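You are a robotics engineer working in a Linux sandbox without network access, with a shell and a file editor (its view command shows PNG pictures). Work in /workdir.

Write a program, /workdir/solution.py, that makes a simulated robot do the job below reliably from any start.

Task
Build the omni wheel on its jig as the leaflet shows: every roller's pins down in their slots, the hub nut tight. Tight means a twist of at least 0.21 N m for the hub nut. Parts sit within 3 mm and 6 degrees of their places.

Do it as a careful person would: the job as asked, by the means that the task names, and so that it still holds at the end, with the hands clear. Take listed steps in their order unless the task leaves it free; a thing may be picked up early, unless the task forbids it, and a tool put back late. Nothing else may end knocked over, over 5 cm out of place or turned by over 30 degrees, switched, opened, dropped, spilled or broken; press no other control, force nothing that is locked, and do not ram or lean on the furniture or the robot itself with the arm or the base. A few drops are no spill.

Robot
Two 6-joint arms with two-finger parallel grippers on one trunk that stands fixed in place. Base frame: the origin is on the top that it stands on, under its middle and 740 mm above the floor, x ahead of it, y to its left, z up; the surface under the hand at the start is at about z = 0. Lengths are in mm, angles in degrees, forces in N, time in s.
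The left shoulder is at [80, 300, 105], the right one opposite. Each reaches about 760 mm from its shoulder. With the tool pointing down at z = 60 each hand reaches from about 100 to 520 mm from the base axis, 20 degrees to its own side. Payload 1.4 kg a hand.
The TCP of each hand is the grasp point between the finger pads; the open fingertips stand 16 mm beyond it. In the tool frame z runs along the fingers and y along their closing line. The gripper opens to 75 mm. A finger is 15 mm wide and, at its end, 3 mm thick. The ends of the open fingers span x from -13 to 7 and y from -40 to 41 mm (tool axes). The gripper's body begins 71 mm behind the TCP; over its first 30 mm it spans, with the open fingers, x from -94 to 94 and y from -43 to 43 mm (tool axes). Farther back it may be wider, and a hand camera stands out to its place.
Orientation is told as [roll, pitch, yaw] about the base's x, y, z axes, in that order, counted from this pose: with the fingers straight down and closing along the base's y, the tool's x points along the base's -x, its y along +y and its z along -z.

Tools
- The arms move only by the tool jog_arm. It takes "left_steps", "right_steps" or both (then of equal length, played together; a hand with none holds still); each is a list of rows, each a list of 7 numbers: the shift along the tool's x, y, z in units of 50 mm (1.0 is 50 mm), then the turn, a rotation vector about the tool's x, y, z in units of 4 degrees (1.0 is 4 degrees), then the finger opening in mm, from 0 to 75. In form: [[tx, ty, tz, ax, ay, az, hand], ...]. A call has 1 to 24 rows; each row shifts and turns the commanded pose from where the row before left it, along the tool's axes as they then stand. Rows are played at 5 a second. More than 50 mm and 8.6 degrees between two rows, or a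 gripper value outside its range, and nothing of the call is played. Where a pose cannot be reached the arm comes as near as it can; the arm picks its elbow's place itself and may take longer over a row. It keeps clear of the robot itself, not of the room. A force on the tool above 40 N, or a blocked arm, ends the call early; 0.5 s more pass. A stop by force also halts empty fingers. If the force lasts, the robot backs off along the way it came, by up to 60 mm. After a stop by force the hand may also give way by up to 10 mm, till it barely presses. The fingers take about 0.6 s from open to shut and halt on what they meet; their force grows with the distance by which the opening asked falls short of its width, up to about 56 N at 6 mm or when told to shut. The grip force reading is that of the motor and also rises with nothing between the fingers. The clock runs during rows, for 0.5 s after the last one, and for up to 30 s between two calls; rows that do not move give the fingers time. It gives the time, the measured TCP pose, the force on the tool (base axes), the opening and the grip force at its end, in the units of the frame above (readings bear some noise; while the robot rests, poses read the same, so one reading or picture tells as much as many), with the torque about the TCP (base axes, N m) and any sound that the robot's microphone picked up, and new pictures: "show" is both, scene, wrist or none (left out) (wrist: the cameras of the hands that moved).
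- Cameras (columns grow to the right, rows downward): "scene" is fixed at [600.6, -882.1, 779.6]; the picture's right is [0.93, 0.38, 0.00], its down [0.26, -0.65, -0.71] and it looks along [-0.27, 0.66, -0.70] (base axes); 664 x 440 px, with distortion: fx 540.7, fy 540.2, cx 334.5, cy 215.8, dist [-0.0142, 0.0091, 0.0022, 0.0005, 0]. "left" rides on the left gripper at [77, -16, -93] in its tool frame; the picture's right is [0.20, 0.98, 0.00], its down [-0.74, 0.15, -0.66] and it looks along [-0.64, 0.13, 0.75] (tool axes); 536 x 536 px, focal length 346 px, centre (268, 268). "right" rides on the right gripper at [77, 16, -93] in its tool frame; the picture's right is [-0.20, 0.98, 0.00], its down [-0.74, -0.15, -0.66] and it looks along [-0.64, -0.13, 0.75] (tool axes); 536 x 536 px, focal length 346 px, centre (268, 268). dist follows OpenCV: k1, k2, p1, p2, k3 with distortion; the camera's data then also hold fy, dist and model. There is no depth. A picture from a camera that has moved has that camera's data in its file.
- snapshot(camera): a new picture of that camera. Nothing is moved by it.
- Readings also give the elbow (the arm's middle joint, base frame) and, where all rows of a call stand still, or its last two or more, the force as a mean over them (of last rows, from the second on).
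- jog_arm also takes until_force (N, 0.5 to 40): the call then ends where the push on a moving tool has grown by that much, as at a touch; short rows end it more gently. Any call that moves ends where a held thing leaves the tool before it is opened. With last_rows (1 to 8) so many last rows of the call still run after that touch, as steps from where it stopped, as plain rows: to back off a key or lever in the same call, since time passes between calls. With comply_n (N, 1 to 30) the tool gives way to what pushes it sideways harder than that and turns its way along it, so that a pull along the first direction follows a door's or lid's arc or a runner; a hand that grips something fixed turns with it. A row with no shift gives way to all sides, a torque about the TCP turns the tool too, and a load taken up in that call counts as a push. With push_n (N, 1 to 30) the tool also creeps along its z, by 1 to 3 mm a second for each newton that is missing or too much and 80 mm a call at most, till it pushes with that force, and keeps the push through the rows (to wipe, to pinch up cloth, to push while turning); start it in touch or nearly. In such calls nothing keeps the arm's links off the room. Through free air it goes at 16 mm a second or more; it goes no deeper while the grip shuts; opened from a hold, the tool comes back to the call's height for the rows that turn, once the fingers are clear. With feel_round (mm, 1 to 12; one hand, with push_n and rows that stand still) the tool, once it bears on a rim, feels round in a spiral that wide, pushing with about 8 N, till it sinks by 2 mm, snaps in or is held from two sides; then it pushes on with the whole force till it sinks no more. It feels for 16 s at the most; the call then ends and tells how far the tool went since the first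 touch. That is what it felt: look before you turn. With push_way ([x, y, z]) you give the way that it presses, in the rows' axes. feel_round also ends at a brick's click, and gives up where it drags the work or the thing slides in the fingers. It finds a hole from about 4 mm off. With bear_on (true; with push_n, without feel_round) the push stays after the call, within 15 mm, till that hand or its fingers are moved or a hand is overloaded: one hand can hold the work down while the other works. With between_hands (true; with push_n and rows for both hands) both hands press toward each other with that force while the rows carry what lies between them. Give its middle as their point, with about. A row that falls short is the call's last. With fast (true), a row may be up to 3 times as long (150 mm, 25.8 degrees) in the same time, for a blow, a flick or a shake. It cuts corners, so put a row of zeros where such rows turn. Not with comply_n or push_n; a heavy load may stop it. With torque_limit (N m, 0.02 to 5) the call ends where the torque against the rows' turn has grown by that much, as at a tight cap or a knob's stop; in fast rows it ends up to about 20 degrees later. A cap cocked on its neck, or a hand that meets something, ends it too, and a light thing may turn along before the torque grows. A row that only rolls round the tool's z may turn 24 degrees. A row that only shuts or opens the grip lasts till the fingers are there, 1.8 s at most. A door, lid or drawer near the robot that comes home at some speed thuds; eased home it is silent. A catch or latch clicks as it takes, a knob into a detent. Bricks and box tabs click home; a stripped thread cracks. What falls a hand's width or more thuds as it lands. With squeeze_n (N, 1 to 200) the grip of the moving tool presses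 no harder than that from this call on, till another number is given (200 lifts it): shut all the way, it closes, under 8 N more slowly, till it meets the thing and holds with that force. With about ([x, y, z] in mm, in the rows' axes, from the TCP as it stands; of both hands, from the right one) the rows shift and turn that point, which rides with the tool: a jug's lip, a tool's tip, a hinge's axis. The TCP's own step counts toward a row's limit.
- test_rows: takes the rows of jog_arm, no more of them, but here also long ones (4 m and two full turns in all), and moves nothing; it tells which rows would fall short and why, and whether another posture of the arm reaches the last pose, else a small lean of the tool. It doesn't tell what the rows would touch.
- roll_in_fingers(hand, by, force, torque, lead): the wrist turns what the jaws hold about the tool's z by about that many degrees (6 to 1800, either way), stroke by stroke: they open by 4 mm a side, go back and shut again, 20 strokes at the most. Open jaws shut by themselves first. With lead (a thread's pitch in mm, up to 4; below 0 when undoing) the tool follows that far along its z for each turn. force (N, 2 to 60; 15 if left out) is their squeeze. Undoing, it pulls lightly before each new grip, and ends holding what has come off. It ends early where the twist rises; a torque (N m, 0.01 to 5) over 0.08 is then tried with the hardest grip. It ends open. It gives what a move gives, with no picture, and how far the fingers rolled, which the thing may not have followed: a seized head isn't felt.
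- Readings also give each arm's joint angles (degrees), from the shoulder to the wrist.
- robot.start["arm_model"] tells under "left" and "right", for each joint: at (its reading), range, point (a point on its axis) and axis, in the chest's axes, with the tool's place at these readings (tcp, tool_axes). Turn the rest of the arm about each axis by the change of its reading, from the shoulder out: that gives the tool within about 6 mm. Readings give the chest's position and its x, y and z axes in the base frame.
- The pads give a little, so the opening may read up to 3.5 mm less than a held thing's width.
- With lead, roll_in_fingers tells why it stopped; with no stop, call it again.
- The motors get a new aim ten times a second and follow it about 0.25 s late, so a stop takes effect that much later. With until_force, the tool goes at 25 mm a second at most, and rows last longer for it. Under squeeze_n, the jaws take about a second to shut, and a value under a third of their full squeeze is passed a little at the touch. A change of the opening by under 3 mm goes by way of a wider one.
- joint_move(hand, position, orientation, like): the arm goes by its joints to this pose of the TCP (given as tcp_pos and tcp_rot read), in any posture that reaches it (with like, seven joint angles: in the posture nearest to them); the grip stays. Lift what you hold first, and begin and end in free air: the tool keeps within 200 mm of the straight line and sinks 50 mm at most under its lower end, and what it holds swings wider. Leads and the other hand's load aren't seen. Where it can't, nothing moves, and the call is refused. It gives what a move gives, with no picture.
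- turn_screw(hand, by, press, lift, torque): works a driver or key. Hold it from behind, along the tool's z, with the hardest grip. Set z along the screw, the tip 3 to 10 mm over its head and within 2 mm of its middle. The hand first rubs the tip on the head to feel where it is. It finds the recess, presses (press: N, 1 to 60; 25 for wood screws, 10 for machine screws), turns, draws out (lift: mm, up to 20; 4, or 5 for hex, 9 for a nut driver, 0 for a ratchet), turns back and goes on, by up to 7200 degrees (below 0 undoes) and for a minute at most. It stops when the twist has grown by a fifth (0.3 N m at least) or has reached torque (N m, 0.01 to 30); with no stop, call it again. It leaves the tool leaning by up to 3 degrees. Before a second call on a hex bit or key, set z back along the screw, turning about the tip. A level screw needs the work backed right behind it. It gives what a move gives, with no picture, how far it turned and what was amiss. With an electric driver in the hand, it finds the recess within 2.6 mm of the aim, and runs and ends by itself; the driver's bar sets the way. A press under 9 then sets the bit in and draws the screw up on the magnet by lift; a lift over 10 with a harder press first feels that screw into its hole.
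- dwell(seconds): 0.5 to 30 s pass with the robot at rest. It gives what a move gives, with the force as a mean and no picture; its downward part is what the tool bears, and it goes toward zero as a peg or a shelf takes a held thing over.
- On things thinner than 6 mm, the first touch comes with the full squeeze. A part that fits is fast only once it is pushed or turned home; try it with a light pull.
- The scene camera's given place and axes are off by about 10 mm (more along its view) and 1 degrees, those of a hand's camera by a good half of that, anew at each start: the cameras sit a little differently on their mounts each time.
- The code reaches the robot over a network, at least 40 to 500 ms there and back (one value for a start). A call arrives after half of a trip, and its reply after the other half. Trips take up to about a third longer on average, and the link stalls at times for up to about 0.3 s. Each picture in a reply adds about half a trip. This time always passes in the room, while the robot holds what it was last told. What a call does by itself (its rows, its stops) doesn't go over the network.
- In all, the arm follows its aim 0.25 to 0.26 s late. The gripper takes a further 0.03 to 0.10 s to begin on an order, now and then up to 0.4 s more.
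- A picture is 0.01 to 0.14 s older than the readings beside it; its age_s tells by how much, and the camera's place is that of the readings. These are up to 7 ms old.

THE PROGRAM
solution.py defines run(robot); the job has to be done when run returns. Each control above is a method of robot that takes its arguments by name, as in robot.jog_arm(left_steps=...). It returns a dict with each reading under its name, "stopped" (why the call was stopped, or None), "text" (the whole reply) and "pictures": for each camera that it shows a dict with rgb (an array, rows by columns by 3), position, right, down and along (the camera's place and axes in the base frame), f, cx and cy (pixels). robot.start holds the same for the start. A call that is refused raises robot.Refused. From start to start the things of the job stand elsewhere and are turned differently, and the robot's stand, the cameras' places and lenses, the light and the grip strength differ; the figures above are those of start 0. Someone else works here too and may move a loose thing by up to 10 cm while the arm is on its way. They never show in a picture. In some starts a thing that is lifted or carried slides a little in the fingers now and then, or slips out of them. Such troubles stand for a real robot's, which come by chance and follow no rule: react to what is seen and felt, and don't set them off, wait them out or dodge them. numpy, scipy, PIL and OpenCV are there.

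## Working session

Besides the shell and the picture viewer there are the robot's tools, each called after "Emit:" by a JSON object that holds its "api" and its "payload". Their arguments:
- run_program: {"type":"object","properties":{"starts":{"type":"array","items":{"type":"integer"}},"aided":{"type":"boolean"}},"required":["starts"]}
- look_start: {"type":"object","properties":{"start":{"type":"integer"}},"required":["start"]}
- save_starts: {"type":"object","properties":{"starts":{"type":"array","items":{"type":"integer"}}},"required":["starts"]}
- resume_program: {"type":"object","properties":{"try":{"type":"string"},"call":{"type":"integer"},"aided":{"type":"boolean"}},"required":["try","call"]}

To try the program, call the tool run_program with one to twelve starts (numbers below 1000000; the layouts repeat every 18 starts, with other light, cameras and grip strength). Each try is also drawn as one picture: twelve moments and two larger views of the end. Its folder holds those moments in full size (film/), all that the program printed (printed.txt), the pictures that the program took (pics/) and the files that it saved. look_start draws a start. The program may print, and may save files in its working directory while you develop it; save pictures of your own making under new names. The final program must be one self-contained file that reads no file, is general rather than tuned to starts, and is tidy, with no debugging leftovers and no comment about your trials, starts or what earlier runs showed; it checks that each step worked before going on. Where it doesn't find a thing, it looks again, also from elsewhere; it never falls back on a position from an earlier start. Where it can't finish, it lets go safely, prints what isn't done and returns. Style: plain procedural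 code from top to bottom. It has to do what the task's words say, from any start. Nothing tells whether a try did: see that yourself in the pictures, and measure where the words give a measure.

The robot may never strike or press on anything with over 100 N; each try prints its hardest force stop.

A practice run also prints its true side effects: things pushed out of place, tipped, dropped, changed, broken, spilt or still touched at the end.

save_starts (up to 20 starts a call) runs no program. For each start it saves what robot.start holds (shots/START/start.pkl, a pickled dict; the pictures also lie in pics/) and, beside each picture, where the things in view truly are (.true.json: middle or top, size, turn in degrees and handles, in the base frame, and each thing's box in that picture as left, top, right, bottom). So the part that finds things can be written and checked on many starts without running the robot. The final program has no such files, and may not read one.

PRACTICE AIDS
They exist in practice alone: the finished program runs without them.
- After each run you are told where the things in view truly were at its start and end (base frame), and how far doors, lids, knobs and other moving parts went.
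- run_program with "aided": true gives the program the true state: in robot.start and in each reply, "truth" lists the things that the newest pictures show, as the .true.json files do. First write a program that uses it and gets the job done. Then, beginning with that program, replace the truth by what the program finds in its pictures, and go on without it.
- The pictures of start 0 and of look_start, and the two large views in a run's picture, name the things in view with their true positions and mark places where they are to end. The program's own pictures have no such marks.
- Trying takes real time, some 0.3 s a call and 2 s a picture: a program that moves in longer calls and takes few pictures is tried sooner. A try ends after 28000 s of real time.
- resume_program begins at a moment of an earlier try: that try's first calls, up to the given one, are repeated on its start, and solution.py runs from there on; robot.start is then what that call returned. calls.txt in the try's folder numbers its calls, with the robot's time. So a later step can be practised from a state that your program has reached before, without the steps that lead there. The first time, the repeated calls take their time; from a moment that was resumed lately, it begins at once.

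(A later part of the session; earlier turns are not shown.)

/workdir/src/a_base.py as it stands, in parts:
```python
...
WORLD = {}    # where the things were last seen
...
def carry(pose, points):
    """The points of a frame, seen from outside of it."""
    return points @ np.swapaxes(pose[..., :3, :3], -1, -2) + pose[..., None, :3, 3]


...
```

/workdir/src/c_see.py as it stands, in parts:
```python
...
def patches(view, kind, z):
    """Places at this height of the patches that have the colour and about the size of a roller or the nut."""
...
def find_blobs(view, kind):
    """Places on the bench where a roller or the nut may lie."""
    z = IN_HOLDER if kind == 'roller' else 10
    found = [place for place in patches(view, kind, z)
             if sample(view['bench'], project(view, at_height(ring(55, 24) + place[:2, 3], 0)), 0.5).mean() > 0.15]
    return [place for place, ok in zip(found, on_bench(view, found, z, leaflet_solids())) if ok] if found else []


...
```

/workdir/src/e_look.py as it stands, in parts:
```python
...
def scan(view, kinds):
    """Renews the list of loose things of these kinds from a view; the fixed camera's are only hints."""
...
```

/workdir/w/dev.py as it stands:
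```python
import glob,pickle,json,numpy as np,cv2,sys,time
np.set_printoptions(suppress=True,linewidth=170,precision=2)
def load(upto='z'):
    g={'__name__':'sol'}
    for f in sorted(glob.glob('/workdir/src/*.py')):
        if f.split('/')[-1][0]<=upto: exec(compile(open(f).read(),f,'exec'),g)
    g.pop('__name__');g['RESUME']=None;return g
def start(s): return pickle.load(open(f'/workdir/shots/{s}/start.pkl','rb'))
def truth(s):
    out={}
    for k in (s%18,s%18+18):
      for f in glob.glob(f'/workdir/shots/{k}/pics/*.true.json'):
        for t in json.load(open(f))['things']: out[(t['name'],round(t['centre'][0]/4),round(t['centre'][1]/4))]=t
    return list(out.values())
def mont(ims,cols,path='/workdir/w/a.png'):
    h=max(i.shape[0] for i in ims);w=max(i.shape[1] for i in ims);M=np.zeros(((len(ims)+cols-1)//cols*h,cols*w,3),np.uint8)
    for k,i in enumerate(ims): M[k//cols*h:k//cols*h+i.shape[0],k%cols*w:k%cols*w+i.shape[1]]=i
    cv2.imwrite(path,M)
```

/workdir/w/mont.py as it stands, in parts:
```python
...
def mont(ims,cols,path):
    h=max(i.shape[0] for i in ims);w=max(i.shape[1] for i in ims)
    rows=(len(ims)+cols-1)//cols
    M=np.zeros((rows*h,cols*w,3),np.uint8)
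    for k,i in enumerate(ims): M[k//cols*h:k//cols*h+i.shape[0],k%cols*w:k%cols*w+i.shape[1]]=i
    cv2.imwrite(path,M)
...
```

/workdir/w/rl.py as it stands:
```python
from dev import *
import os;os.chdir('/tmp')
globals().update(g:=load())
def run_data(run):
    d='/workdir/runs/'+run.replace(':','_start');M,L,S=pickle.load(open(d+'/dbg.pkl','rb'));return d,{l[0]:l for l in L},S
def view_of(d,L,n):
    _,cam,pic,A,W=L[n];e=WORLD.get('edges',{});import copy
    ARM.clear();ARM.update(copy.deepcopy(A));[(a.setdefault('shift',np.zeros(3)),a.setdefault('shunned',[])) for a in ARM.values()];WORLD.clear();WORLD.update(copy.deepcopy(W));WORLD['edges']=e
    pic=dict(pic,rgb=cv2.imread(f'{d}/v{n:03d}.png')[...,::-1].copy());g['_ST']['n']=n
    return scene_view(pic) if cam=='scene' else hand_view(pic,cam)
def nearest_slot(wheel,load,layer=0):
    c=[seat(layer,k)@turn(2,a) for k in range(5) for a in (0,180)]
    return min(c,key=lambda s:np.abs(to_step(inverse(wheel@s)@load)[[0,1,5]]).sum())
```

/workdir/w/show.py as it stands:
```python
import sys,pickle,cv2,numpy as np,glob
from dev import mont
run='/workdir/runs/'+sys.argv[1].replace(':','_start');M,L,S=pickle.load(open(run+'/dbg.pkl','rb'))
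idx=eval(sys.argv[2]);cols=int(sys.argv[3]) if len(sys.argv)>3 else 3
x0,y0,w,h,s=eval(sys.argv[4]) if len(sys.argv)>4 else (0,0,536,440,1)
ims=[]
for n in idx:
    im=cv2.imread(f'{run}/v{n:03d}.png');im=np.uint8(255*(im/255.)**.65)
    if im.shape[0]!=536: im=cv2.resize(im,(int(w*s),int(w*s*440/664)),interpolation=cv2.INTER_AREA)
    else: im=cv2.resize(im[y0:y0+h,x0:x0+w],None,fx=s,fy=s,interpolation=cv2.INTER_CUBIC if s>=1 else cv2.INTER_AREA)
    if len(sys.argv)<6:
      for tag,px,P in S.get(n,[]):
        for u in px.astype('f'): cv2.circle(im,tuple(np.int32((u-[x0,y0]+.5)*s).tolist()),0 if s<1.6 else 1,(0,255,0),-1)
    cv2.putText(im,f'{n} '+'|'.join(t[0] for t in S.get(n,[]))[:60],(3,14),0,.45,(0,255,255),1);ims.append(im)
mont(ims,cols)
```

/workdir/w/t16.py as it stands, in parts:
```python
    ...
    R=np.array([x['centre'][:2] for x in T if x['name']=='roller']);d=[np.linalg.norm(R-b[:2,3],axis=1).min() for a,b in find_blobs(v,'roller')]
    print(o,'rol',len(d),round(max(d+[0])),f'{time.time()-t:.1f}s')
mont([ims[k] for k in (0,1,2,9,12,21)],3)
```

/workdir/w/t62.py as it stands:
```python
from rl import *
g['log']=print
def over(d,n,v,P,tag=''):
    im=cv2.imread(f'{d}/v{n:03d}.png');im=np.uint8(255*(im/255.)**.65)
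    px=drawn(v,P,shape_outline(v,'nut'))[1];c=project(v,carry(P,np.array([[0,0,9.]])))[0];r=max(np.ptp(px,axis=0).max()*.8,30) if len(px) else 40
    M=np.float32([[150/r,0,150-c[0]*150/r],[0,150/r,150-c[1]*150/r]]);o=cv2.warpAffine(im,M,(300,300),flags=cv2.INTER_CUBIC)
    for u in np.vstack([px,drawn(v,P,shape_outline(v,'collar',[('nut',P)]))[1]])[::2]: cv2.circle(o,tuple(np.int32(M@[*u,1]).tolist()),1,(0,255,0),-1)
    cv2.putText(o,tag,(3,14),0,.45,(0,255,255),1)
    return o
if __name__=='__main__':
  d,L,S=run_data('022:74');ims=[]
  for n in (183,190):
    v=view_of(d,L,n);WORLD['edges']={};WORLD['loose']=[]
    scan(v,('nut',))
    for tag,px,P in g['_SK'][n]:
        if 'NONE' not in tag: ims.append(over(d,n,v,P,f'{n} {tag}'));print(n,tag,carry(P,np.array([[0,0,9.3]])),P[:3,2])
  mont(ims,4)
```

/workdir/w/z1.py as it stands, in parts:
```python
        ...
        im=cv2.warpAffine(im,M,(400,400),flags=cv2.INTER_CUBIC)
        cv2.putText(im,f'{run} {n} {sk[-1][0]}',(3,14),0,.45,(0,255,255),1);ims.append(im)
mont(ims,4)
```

```bash
cd /workdir/w; for s in 0 8 11; do echo == $s; grep -E "TOPPLE|TRIAL|RIGHTING|collar|TRUE|not held|not where|STOP|SOUND|PLAN|pulled|TROUBLE| held " ../runs/023_start$s/log.txt | sed -e "s/'name': 'hub nut', //" | cut -c1-170 | head -75; done
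```

```text
== 0
  70.7 c31 p13 collar 1.41 0 -24.00
  70.7 c31 p13 PLAN nut 5.78 [ 616.1 -292.9    3.9] 0
  79.8 c35 p15 collar 1.14 0 -17.40
  82.5 c37 p16 collar 0.83 0 -11.00
  93.9 c44 p17 held 28.60 [ 2.4 -0.3  1.6 -0.3 -1.6 -0.0]
  93.9 c44 p17 TRUE [{'centre': [611.0, -294.0, 27.0], 'size': [30.0, 30.0, 15.0], 'yaw': 165.0, 'tilt': 1, 'foot_top_z': [20.0, 35.0]}]
  93.9 c44 p17 TRIAL DONE 0 0 True
  93.9 c44 p17 TOPPLE 90 25 inf [ 256.0 -388.0   40.0]
 108.4 c54 p20 TRUE [{'centre': [613.0, -294.0, 8.0], 'size': [30.0, 30.0, 15.0], 'yaw': 165.0, 'tilt': 0, 'foot_top_z': [0.0, 15.0]}]
 113.0 c56 p21 collar 2.25 0 -21.00
 113.0 c56 p21 PLAN nut 7.88 [ 615.4 -291.7   -0.5] 0
 117.9 c58 p22 collar 0.78 0 -10.40
 120.6 c60 p23 collar 0.68 2.40 -17.40
 129.9 c66 p24 held 28.40 [ 0.1 -0.4 -1.4 -0.7 -1.4 -0.0]
 129.9 c66 p24 TRUE [{'centre': [610.0, -294.0, 23.0], 'size': [30.0, 30.0, 15.0], 'yaw': 165.0, 'tilt': 1, 'foot_top_z': [15.0, 31.0]}]
 129.9 c66 p24 TRIAL DONE 1 0 True
 129.9 c66 p24 TOPPLE 135 70 inf [  76.0 -100.0   91.2]
 145.1 c76 p27 TRUE [{'centre': [614.0, -294.0, 8.0], 'size': [30.0, 30.0, 15.0], 'yaw': 165.0, 'tilt': 0, 'foot_top_z': [0.0, 15.0]}]
 149.8 c78 p28 collar 2.14 0 -19.00
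 149.8 c78 p28 PLAN nut 8.01 [ 616.6 -293.2   -0.8] 0
 155.6 c80 p29 collar 0.99 0 -14.40
 158.3 c82 p30 collar 0.74 0 -14.40
 169.6 c89 p31 held 28.60 [-0.8 -0.1  0.2  0.6 -1.1  0.0]
 169.6 c89 p31 TRUE [{'centre': [612.0, -293.0, 28.0], 'size': [30.0, 30.0, 15.0], 'yaw': 168.0, 'tilt': 3, 'foot_top_z': [19.0, 36.0]}]
 169.6 c89 p31 TRIAL DONE 2 0 True
 169.6 c89 p31 TOPPLE 90 25 inf [184.0 -28.0  40.0]
 179.2 c96 p34 TRUE [{'centre': [613.0, -293.0, 8.0], 'size': [30.0, 30.0, 15.0], 'yaw': 168.0, 'tilt': 0, 'foot_top_z': [0.0, 15.0]}]
 183.3 c98 p35 collar 0.96 0 -23.60
 183.3 c98 p35 PLAN nut 8.05 [ 615.1 -292.8    4.1] 0
 189.1 c100 p36 collar 1.01 0 -16.40
 191.8 c102 p37 collar 0.86 0 -3.00
 203.3 c109 p38 held 29.00 [ 0.8 -0.1 -1.6  0.2 -1.2  0.0]
 203.3 c109 p38 TRUE [{'centre': [610.0, -294.0, 28.0], 'size': [30.0, 30.0, 15.0], 'yaw': 167.0, 'tilt': 1, 'foot_top_z': [20.0, 36.0]}]
 203.3 c109 p38 TRIAL DONE 3 0 True
 203.3 c109 p38 TOPPLE 120 130 inf [ 400.0 -424.0  150.5]
 217.8 c119 p41 TRUE [{'centre': [610.0, -294.0, 8.0], 'size': [30.0, 30.0, 15.0], 'yaw': 167.0, 'tilt': 0, 'foot_top_z': [0.0, 15.0]}]
 221.9 c121 p42 collar 2.31 0 -20.00
 221.9 c121 p42 PLAN nut 10.07 [ 612.1 -293.0   -1.2] 0
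 226.3 c123 p43 collar 0.72 0 -15.40
 229.0 c125 p44 collar 0.53 6.80 -2.40
 238.5 c131 p45 held 28.30 [ 0.5 -0.0 -1.7  0.9 -0.3  0.0]
 238.5 c131 p45 TRUE [{'centre': [608.0, -295.0, 22.0], 'size': [30.0, 30.0, 15.0], 'yaw': 168.0, 'tilt': 1, 'foot_top_z': [14.0, 30.0]}]
 238.5 c131 p45 TRIAL DONE 4 0 True
 238.5 c131 p45 TOPPLE 20 130 0.82 [ 256.0 -424.0  132.7]
 249.6 c137 p47 SOUND heard thud
 251.7 c139 p48 TRUE [{'centre': [188.0, -340.0, 8.0], 'size': [30.0, 30.0, 15.0], 'yaw': 149.0, 'tilt': 0, 'foot_top_z': [0.0, 15.0]}]
 260.8 c145 p51 collar 9.15 0 -11.20
 260.8 c145 p51 PLAN nut 3.07 [ 185.8 -346.2   -4.1] 0
 265.3 c147 p52 collar 2.46 0 -17.40
 268.0 c149 p53 collar 1.57 0 -13.00
 277.3 c155 p54 held 29.20 [ 1.1 -0.1 -0.2  0.3 -3.9 -0.0]
 277.3 c155 p54 TRUE [{'centre': [187.0, -340.0, 30.0], 'size': [30.0, 30.0, 15.0], 'yaw': 149.0, 'tilt': 0, 'foot_top_z': [22.0, 37.0]}]
 277.3 c155 p54 TRIAL DONE 5 0 True
 277.3 c155 p54 TOPPLE 40 160 1.19 [ 436.0 -424.0  166.6]
 291.6 c163 p56 SOUND heard thud
 293.7 c165 p57 TRUE [{'centre': [507.0, -423.0, 8.0], 'size': [30.0, 30.0, 15.0], 'yaw': -28.0, 'tilt': 180, 'foot_top_z': [0.0, 15.0]}]
 298.4 c167 p58 collar 0.80 0 32.00
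 298.4 c167 p58 PLAN nut inf [ 506.8 -425.5   17.2] 0
 302.1 c169 p59 RIGHTING 179.20 -> 97 43.21 right 17 [ 364.0 -352.0   16.7]
 316.7 c171 p60 collar 178.52 22.20 0
 319.3 c173 p61 collar 178.22 20.20 -1.80
 325.3 c177 p62 held 28.70 [ 1.4 -0.0 -0.5  1.2 -0.4  0.0]
 330.6 c178 p62 SOUND heard thud
 330.6 c178 p62 STOP stopped in row 21 (right hand): the held thing left the tool; the commanded pose is now the measured one [] 3.40 [ 1.0 -0.6  0.1]
 332.1 c179 p62 SOUND heard thud, thud
 334.2 c180 p62 SOUND heard thud, thud
 334.2 c181 p63 TRUE [{'centre': [289.0, -536.0, -732.0], 'size': [30.0, 30.0, 15.0], 'yaw': 41.0, 'tilt': 0, 'foot_top_z': [-740.0, -725.0]}]
 539.7 c267 p95 TROUBLE Traceback (most recent call last):
== 8
  73.5 c31 p13 collar 1.70 0 -23.60
  73.5 c31 p13 PLAN nut 0.62 [ 343.8 -317.6   -0.1] 0
  83.5 c35 p15 collar 0.41 0 -24.40
  86.4 c37 p16 collar 0.10 0 -23.00
  96.2 c43 p17 held 29.00 [ 0.6 -0.1 -0.7 -0.5 -0.7 -0.0]
  96.2 c43 p17 TRUE [{'centre': [344.0, -316.0, 28.0], 'size': [30.0, 30.0, 15.0], 'yaw': 124.0, 'tilt': 0, 'foot_top_z': [20.0, 35.0]}]
  96.2 c43 p17 TRIAL DONE 0 0 True
  96.2 c43 p17 TOPPLE 90 25 inf [436.0 -64.0  40.0]
 108.3 c51 p20 TRUE [{'centre': [341.0, -316.0, 8.0], 'size': [30.0, 30.0, 15.0], 'yaw': 123.0, 'tilt': 0, 'foot_top_z': [0.0, 15.0]}]
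 110.8 c53 p21 collar 1.13 0 -23.60
 110.8 c53 p21 PLAN nut 0.62 [ 341.2 -318.4    3.3] 0
 116.9 c55 p22 collar 1.09 0 7.40
 119.8 c57 p23 collar 1.61 0 2.40
 128.1 c62 p24 held 29.00 [-0.7 -0.0 -0.0 -0.0 -2.3 -0.0]
 128.1 c62 p24 TRUE [{'centre': [342.0, -316.0, 29.0], 'size': [30.0, 30.0, 15.0], 'yaw': 124.0, 'tilt': 0, 'foot_top_z': [21.0, 36.0]}]
 128.1 c62 p24 TRIAL DONE 1 0 True
 128.1 c62 p24 TOPPLE 135 70 inf [ 256.0 -244.0   91.2]
 140.1 c70 p27 TRUE [{'centre': [341.0, -316.0, 8.0], 'size': [30.0, 30.0, 15.0], 'yaw': 124.0, 'tilt': 0, 'foot_top_z': [0.0, 15.0]}]
 142.8 c72 p28 collar 2.71 0 -12.00
 142.8 c72 p28 PLAN nut 0.62 [ 340.2 -316.4   -1.9] 0
 147.1 c74 p29 collar 3.24 0 -23.00
 150.1 c76 p30 collar 0.81 0 -20.00
 156.4 c80 p31 held 29.10 [ 1.2 -0.3 -1.4 -1.3 -1.8  0.0]
 156.4 c80 p31 TRUE [{'centre': [343.0, -317.0, 28.0], 'size': [30.0, 30.0, 15.0], 'yaw': 124.0, 'tilt': 0, 'foot_top_z': [21.0, 36.0]}]
 156.4 c80 p31 TRIAL DONE 2 0 True
 156.4 c80 p31 TOPPLE 90 25 inf [ 328.0 -496.0   40.0]
 172.1 c90 p34 TRUE [{'centre': [339.0, -316.0, 8.0], 'size': [30.0, 30.0, 15.0], 'yaw': 124.0, 'tilt': 0, 'foot_top_z': [0.0, 15.0]}]
 174.6 c92 p35 collar 1.58 0 -24.00
 174.6 c92 p35 PLAN nut 0.62 [ 339.0 -317.1    1.2] 0
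 179.6 c94 p36 collar 0.51 0 -19.00
 182.4 c96 p37 collar 0.36 0 -17.60
 188.8 c100 p38 held 28.70 [ 1.1 -0.2 -0.7 -0.4 -0.9 -0.0]
 188.8 c100 p38 TRUE [{'centre': [338.0, -316.0, 28.0], 'size': [30.0, 30.0, 15.0], 'yaw': 123.0, 'tilt': 1, 'foot_top_z': [20.0, 36.0]}]
 188.8 c100 p38 TRIAL DONE 3 0 True
 188.8 c100 p38 TOPPLE 120 130 inf [ 292.0 -424.0  150.5]
 200.9 c108 p41 TRUE [{'centre': [336.0, -316.0, 8.0], 'size': [30.0, 30.0, 15.0], 'yaw': 123.0, 'tilt': 0, 'foot_top_z': [0.0, 15.0]}]
 203.4 c110 p42 collar 1.64 0 -23.60
 203.4 c110 p42 PLAN nut 0.63 [ 338.1 -317.4    2.5] 0
 212.2 c113 p43 collar 1.22 0 -9.40
 215.1 c115 p44 collar 0.72 0 -11.00
 223.0 c120 p45 held 29.20 [ 0.1 -0.1 -1.5 -0.3 -0.6  0.0]
 223.0 c120 p45 TRUE [{'centre': [336.0, -317.0, 28.0], 'size': [30.0, 30.0, 15.0], 'yaw': 123.0, 'tilt': 0, 'foot_top_z': [20.0, 36.0]}]
 223.0 c120 p45 TRIAL DONE 4 0 True
 223.0 c120 p45 TOPPLE 20 130 1.49 [ 364.0 -460.0  132.7]
 237.6 c128 p47 SOUND heard thud
 239.8 c130 p48 TRUE [{'centre': [478.0, -380.0, 10.0], 'size': [30.0, 30.0, 15.0], 'yaw': 153.0, 'tilt': 171, 'foot_top_z': [0.0, 20.0]}]
 251.0 c136 p51 collar 2.47 0 29.60
 251.0 c136 p51 PLAN nut inf [ 478.9 -382.6   15.5] 0
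 257.6 c138 p52 RIGHTING 177.53 -> 97 41.54 right 17 [ 328.0 -388.0   16.7]
 277.3 c141 p53 collar 173.38 30.60 0
 280.2 c143 p54 collar 172.33 33.60 6.20
 286.5 c147 p55 held 28.90 [ 0.2  0.3  1.8  0.5 -0.4 -0.0]
 308.3 c158 p58 TRUE [{'centre': [328.0, -381.0, 15.0], 'size': [30.0, 30.0, 15.0], 'yaw': 0.0, 'tilt': 90, 'foot_top_z': [-4.0, 33.0]}]
 312.4 c160 p59 collar 91.05 12.00 -13.20
 312.4 c160 p59 PLAN nut 1.98 [ 326.3 -390.5   13.4] 0
 317.9 c162 p60 RIGHTING 91.05 -> 45 9.60 right 100 [ 400.0 -460.0    7.8]
 336.8 c165 p61 collar 91.02 25.60 -3.40
 339.8 c167 p62 collar 91.41 24.00 -6.20
 349.9 c173 p63 held 28.80 [ 0.0 -0.4  0.0  0.2  0.6 -0.0]
 367.5 c182 p66 TRUE [{'centre': [392.0, -453.0, 8.0], 'size': [30.0, 30.0, 15.0], 'yaw': -136.0, 'tilt': 0, 'foot_top_z': [0.0, 15.0]}]
 371.8 c184 p67 collar 2.11 0 -4.60
 371.8 c184 p67 PLAN nut 0.62 [ 390.3 -456.7   -0.1] 0
 374.4 c186 p68 collar 2.05 0 -13.60
 377.4 c188 p69 collar 1.46 0 -23.00
 383.8 c192 p70 held 28.70 [ 0.3 -0.1 -2.7  0.0 -2.5  0.0]
 383.8 c192 p70 TRUE [{'centre': [394.0, -454.0, 28.0], 'size': [30.0, 30.0, 15.0], 'yaw': -137.0, 'tilt': 0, 'foot_top_z': [21.0, 36.0]}]
 383.8 c192 p70 TRIAL DONE 5 2 True
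 383.8 c192 p70 TOPPLE 40 160 1.61 [184.0  44.0 166.6]
 404.3 c201 p72 SOUND heard thud
 406.6 c203 p73 TRUE [{'centre': [282.0, 109.0, 8.0], 'size': [30.0, 30.0, 15.0], 'yaw': -4.0, 'tilt': 0, 'foot_top_z': [0.0, 15.0]}]
 417.1 c207 p74 collar 0.32 0 -19.00
 417.1 c207 p74 PLAN nut 2.62 [282.5 109.8  -2.4] 0
 431.9 c212 p75 collar 0.50 0 2.00
 434.9 c214 p76 collar 0.34 0 2.00
 443.0 c219 p77 held 28.40 [ 0.1  0.0 -1.8  0.2 -0.4  0.0]
== 11
  71.8 c31 p13 collar 1.12 0 -24.00
  71.8 c31 p13 PLAN nut 3.95 [505.7 -60.8   4.4] 0
  82.4 c36 p15 collar 0.64 0 -23.00
  85.3 c38 p16 collar 1.00 0 -18.00
  91.9 c42 p17 held 29.00 [ 1.0 -0.1 -3.2  0.3 -2.1  0.0]
  91.9 c42 p17 TRUE [{'centre': [501.0, -61.0, 27.0], 'size': [30.0, 30.0, 15.0], 'yaw': -52.0, 'tilt': 0, 'foot_top_z': [20.0, 35.0]}]
  91.9 c42 p17 TRIAL DONE 0 0 True
  91.9 c42 p17 TOPPLE 90 25 inf [ 112.0 -100.0   40.0]
 108.4 c52 p20 TRUE [{'centre': [500.0, -62.0, 8.0], 'size': [30.0, 30.0, 15.0], 'yaw': -53.0, 'tilt': 0, 'foot_top_z': [0.0, 15.0]}]
 112.9 c54 p21 collar 2.32 0 -24.00
 112.9 c54 p21 PLAN nut 4.20 [503.8 -59.1   1.4] 0
 121.9 c57 p22 collar 0.34 0 -21.00
 124.8 c59 p23 collar 1.57 0 -18.40
 137.2 c66 p24 held 29.10 [ 1.4 -0.3 -2.6 -1.1 -2.0  0.0]
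 137.2 c66 p24 TRUE [{'centre': [501.0, -62.0, 30.0], 'size': [30.0, 30.0, 15.0], 'yaw': -52.0, 'tilt': 0, 'foot_top_z': [22.0, 37.0]}]
 137.2 c66 p24 TRIAL DONE 1 0 True
 137.2 c66 p24 TOPPLE 135 70 inf [ 436.0 -460.0   91.2]
 147.7 c73 p27 TRUE [{'centre': [498.0, -64.0, 8.0], 'size': [30.0, 30.0, 15.0], 'yaw': -52.0, 'tilt': 0, 'foot_top_z': [0.0, 15.0]}]
 152.0 c75 p28 collar 1.66 0 -23.60
 152.0 c75 p28 PLAN nut 4.47 [504.1 -62.2   4.5] 0
 159.7 c78 p29 collar 0.69 0 -22.40
 162.6 c80 p30 collar 0.69 0 -19.40
 169.0 c84 p31 held 29.10 [ 1.5  0.1 -0.8  1.0 -2.2 -0.0]
 169.0 c84 p31 TRUE [{'centre': [499.0, -63.0, 31.0], 'size': [30.0, 30.0, 15.0], 'yaw': -52.0, 'tilt': 0, 'foot_top_z': [23.0, 38.0]}]
 169.0 c84 p31 TRIAL DONE 2 0 True
 169.0 c84 p31 TOPPLE 90 25 inf [328.0 260.0  40.0]
 184.8 c94 p34 TRUE [{'centre': [499.0, -63.0, 8.0], 'size': [30.0, 30.0, 15.0], 'yaw': -52.0, 'tilt': 0, 'foot_top_z': [0.0, 15.0]}]
 188.5 c96 p35 collar 1.94 0 -23.60
 188.5 c96 p35 PLAN nut 5.95 [504.1 -60.7   1.6] 0
 196.9 c99 p36 collar 0.28 0 -18.40
 199.8 c101 p37 collar 1.44 0 -15.00
 211.9 c108 p38 held 29.10 [ 0.8 -0.3 -3.6 -1.1 -1.0  0.0]
 211.9 c108 p38 TRUE [{'centre': [500.0, -63.0, 29.0], 'size': [30.0, 30.0, 15.0], 'yaw': -52.0, 'tilt': 0, 'foot_top_z': [21.0, 36.0]}]
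 211.9 c108 p38 TRIAL DONE 3 0 True
 211.9 c108 p38 TOPPLE 120 130 inf [ 328.0 -388.0  150.5]
 227.4 c118 p41 TRUE [{'centre': [499.0, -62.0, 8.0], 'size': [30.0, 30.0, 15.0], 'yaw': -52.0, 'tilt': 0, 'foot_top_z': [0.0, 15.0]}]
 230.8 c120 p42 collar 1.44 0 -23.60
 230.8 c120 p42 PLAN nut 6.84 [504.7 -60.8   4.4] 0
 238.5 c123 p43 collar 0.75 0 -17.80
 241.4 c125 p44 collar 0.86 0 -12.40
 253.4 c132 p45 held 28.70 [ 0.5  0.1 -1.7  1.0 -1.3 -0.0]
 253.4 c132 p45 TRUE [{'centre': [497.0, -64.0, 24.0], 'size': [30.0, 30.0, 15.0], 'yaw': -53.0, 'tilt': 1, 'foot_top_z': [16.0, 32.0]}]
 253.4 c132 p45 TRIAL DONE 4 0 True
 253.4 c132 p45 TOPPLE 20 130 5.77 [ 220.0 -172.0  132.7]
 265.9 c138 p47 SOUND heard thud
 268.1 c140 p48 TRUE [{'centre': [170.0, -142.0, 8.0], 'size': [30.0, 30.0, 15.0], 'yaw': -125.0, 'tilt': 0, 'foot_top_z': [0.0, 15.0]}]
 283.7 c146 p51 collar 5.76 0 -23.60
 283.7 c146 p51 PLAN nut 2.30 [ 172.7 -137.9   -1.3] 0
 289.3 c148 p52 collar 1.82 0 -13.60
 292.1 c150 p53 collar 1.47 0 -15.00
 300.3 c155 p54 held 28.90 [ 0.8  0.0 -1.9  0.2 -2.6 -0.0]
 300.3 c155 p54 TRUE [{'centre': [171.0, -140.0, 30.0], 'size': [30.0, 30.0, 15.0], 'yaw': -126.0, 'tilt': 1, 'foot_top_z': [22.0, 38.0]}]
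 300.3 c155 p54 TRIAL DONE 5 0 True
 300.3 c155 p54 TOPPLE 40 160 1.97 [ 328.0 -388.0  166.6]
 317.2 c163 p56 SOUND heard thud
 319.4 c165 p57 TRUE [{'centre': [387.0, -361.0, 8.0], 'size': [30.0, 30.0, 15.0], 'yaw': 91.0, 'tilt': 180, 'foot_top_z': [0.0, 15.0]}]
 322.7 c167 p58 collar 1.70 0 17.60
 322.7 c167 p58 PLAN nut inf [ 385.1 -364.5   15.4] 0
 326.3 c169 p59 RIGHTING 178.30 -> 97 42.04 right 17 [ 292.0 -388.0   16.7]
 340.4 c171 p60 collar 178.82 20.60 0
 343.3 c173 p61 collar 179.84 30.20 3.40
 349.7 c177 p62 held 28.60 [ 0.8  0.1 -1.4 -0.2  0.5  0.0]
 368.4 c187 p65 TRUE [{'centre': [301.0, -382.0, 15.0], 'size': [30.0, 30.0, 15.0], 'yaw': -3.0, 'tilt': 90, 'foot_top_z': [-6.0, 36.0]}]
 381.8 c193 p68 collar 89.31 28.20 -6.80
 381.8 c193 p68 PLAN nut 1.04 [ 298.4 -390.2   10.4] 0
 386.8 c195 p69 RIGHTING 89.31 -> 45 8.69 right 106 [ 364.0 -532.0    7.8]
 409.2 c197 p70 collar 91.34 25.60 5.00
 412.1 c199 p71 collar 90.01 26.00 0
 422.3 c205 p72 held 29.00 [ 3.9 -0.0  0.8  0.2  1.2  0.0]
 441.2 c215 p75 TRUE [{'centre': [368.0, -529.0, 8.0], 'size': [30.0, 30.0, 15.0], 'yaw': -75.0, 'tilt': 0, 'foot_top_z': [0.0, 15.0]}]
 445.8 c217 p76 collar 1.16 0 -18.00
 445.8 c217 p76 PLAN nut 2.30 [ 365.2 -532.6   -0.2] 0
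 449.8 c219 p77 collar 2.46 0 6.00
 452.8 c221 p78 collar 1.50 0 -15.00
 459.4 c225 p79 held 29.20 [ 1.0 -0.3 -1.3 -1.9 -2.4 -0.0]
```

```bash
cd /workdir/w; grep -A12 "RIGHTING" ../runs/023_start0/log.txt | cut -c1-170;  grep -A9 "RIGHTING" ../runs/023_start8/log.txt | grep -E "RIGHT|travel|settled" | cut -c1-170; python3 show.py 023:8 "[51,52,53,54,55,56,57,58,59,61,62,63,64,65,66]" 5 "(68,40,400,330,0.9)"
```

```text
 302.1 c169 p59 RIGHTING 179.20 -> 97 43.21 right 17 [ 364.0 -352.0   16.7]
 302.1 c169 p59 travel right [-17.0  12.0 113.0  14.0  -4.0  -3.0] 1
 316.7 c171 p60 collar 178.52 22.20 0
 316.7 c171 p60 take nut [ -8.7  -1.4 -48.7  -0.9   0.9   1.1] at [ 508.1 -424.4   13.8] [ 0.0  0.0 -1.0]
 319.3 c173 p61 collar 178.22 20.20 -1.80
 319.3 c173 p61 take nut [-6.0 -2.3 -6.5 -0.4  0.1  0.2] at [ 508.8 -423.1   14.3] [ 0.0  0.0 -1.0]
 321.5 c174 p61 take settled [ 0.2  0.3 -0.5  1.4  0.6  0.1] [-16.2  21.3 111.4   6.8  -3.1  -3.0]
 325.3 c177 p62 held 28.70 [ 1.4 -0.0 -0.5  1.2 -0.4  0.0]
 325.3 c177 p62 travel right [-34.0  35.0  97.0  75.0 -35.0  49.0] 2
 330.6 c178 p62 SOUND heard thud
 330.6 c178 p62 STOP stopped in row 21 (right hand): the held thing left the tool; the commanded pose is now the measured one [] 3.40 [ 1.0 -0.6  0.1]
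 332.1 c179 p62 SOUND heard thud, thud
 334.2 c180 p62 SOUND heard thud, thud
 257.6 c138 p52 RIGHTING 177.53 -> 97 41.54 right 17 [ 328.0 -388.0   16.7]
 257.6 c138 p52 travel right [-26.0  30.0  85.0  61.0 -42.0 -85.0] 1
 282.5 c144 p54 take settled [-0.6 -0.6  1.3 -0.5  1.1 -0.0] [-24.3  30.7  94.5  47.2 -45.9 -81.5]
 286.5 c147 p55 travel right [-42.0  36.0  96.0  80.0 -31.0  39.0] 2
 317.9 c162 p60 RIGHTING 91.05 -> 45 9.60 right 100 [ 400.0 -460.0    7.8]
 317.9 c162 p60 travel right [  8.0   3.0 121.0  59.0  21.0 -82.0] 1
 345.7 c170 p62 take settled [-0.5 -0.3 -1.4  0.4  1.7 -0.0] [  5.5   9.0 125.7  48.9  20.8 -85.0]
 349.9 c173 p63 travel right [-25.0  12.0 110.0  32.0   2.0   5.0] 2
```

View /workdir/w/a.png

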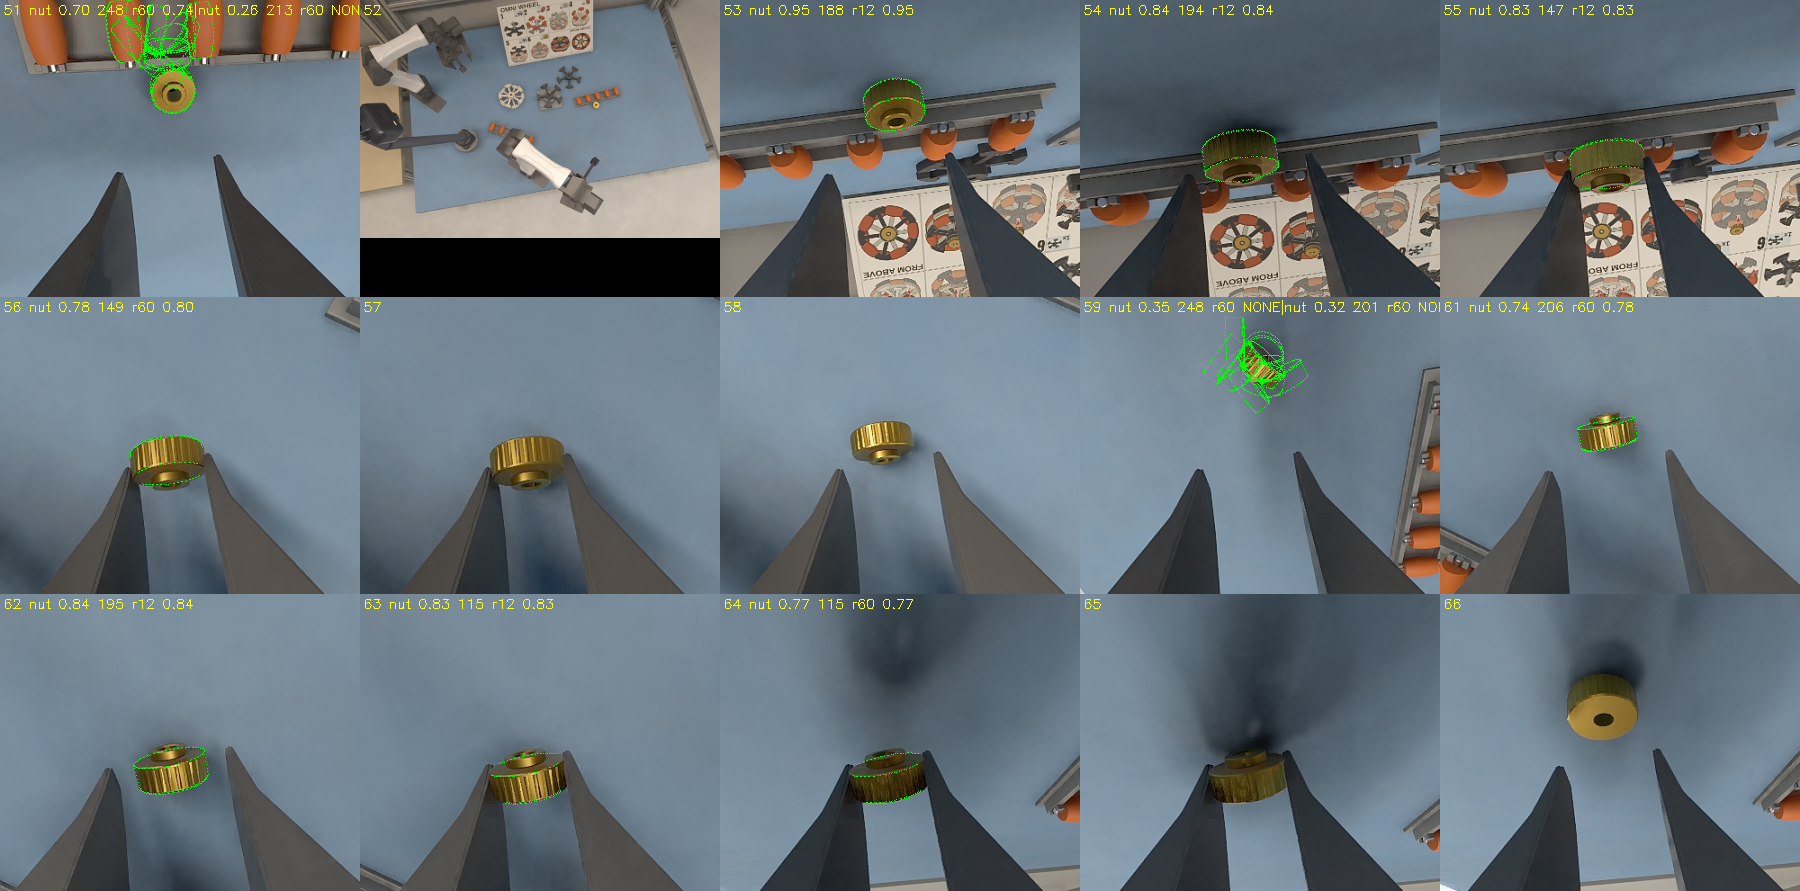

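```bash
cd /workdir/w; cat > t63.py <<'E'
from t62 import *
g['log']=lambda *a:None
ims=[]
for run,ns in (('023:8',[49,51,53,58,59,61,62,66]),('023:11',[58,60,65,66,68,70,71,75]),('023:0',[58,60]),('016:28',[174,175])):
    d,L,S=run_data(run)
    for n in ns:
        v=view_of(d,L,n);WORLD['edges']={};WORLD['loose']=[]
        if v['hand'] is None: continue
        g['_SK'].clear();t=time.time();B=find_blobs(v,'nut');scan(v,('nut',))
        print(run,n,len(B),f'{time.time()-t:.1f}',[s[0].split()[-1] for s in g['_SK'].get(n,[])],[(carry(x['pose'],np.array([[0,0,7.5]]))[0],x['pose'][:3,2]) for x in WORLD['loose']])
        for P in [x['pose'] for x in WORLD['loose']] or B or patches(v,'nut',10): ims.append(over(d,n,v,P,f'{run} {n}'+('' if WORLD['loose'] else ' MISS')))
mont(ims,6)
E
python3 t63.py
```

```text
023:8 49 0 0.0 [] []
023:8 51 1 1.8 ['0.74', 'NONE', 'NONE', 'NONE', 'NONE', 'NONE', 'NONE', 'NONE', 'NONE', 'NONE'] [(array([ 479.0, -382.3,    8.0]), array([ 0.0,  0.0, -1.0]))]
023:8 53 1 0.2 ['0.80'] [(array([ 477.1, -383.0,    8.3]), array([ 0.1,  0.1, -1.0]))]
023:8 58 1 1.8 ['NONE', 'NONE', 'NONE', 'NONE', 'NONE', 'NONE', '0.86', 'NONE', 'NONE', 'NONE'] [(array([ 323.7, -381.9,   12.8]), array([-0.0,  1.0, -0.0]))]
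023:8 59 1 1.7 ['NONE', 'NONE', 'NONE', 'NONE', 'NONE', '0.83', '0.83', 'NONE', 'NONE', 'NONE'] [(array([ 326.2, -383.0,   13.2]), array([-0.0,  1.0, -0.0]))]
023:8 61 1 1.8 ['NONE', 'NONE', 'NONE', 'NONE', 'NONE', 'NONE', '0.70', 'NONE', 'NONE', 'NONE'] [(array([ 329.1, -379.6,    7.4]), array([-0.0,  1.0,  0.0]))]
023:8 62 1 1.7 ['NONE', 'NONE', 'NONE', 'NONE', 'NONE', '0.70', '0.73', 'NONE', 'NONE', 'NONE'] [(array([ 329.4, -376.4,    3.5]), array([-0.1,  1.0,  0.1]))]
023:8 66 1 0.1 ['0.91'] [(array([ 391.8, -455.9,    8.1]), array([-0.0,  0.0,  1.0]))]
023:11 58 1 0.1 ['0.82'] [(array([ 385.3, -364.3,    7.9]), array([ 0.0,  0.0, -1.0]))]
023:11 60 1 0.1 ['0.81'] [(array([ 386.0, -363.6,    4.9]), array([ 0.0, -0.0, -1.0]))]
023:11 65 1 1.5 ['NONE', 'NONE', 'NONE', 'NONE', 'NONE', '0.86', 'NONE', 'NONE', 'NONE', 'NONE'] [(array([ 296.4, -380.7,   14.7]), array([ 0.1,  1.0, -0.0]))]
023:11 66 1 1.5 ['NONE', 'NONE', 'NONE', 'NONE', 'NONE', 'NONE', 'NONE', 'NONE', 'NONE', 'NONE'] []
023:11 68 1 1.4 ['NONE', 'NONE', 'NONE', 'NONE', 'NONE', '0.77', 'NONE', 'NONE', 'NONE', 'NONE'] [(array([ 298.9, -382.8,   10.5]), array([0.1, 1.0, 0.0]))]
023:11 70 1 1.2 ['NONE', 'NONE', 'NONE', 'NONE', 'NONE', '0.85', '0.85', 'NONE', 'NONE', 'NONE'] [(array([ 301.0, -383.1,   15.6]), array([ 0.1,  1.0, -0.0]))]
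023:11 71 1 1.2 ['NONE', 'NONE', 'NONE', 'NONE', 'NONE', '0.82', '0.87', 'NONE', 'NONE', 'NONE'] [(array([ 300.7, -381.8,   15.1]), array([ 0.0,  1.0, -0.0]))]
023:11 75 1 0.1 ['0.90'] [(array([ 364.8, -531.9,    8.3]), array([0.0, 0.0, 1.0]))]
023:0 58 1 0.1 ['0.85'] [(array([ 506.9, -425.5,    9.7]), array([ 0.0,  0.0, -1.0]))]
023:0 60 1 0.2 ['0.79'] [(array([ 507.8, -424.3,    6.9]), array([ 0.0, -0.0, -1.0]))]
016:28 174 1 1.5 ['0.65', 'NONE', 'NONE', 'NONE', 'NONE', 'NONE', 'NONE', 'NONE', 'NONE', 'NONE'] [(array([  76.5, -106.1,    7.9]), array([-0.0,  0.0, -1.0]))]
016:28 175 1 0.2 ['0.80'] [(array([  78.3, -117.9,   13.0]), array([-0.0, -0.0, -1.0]))]
```

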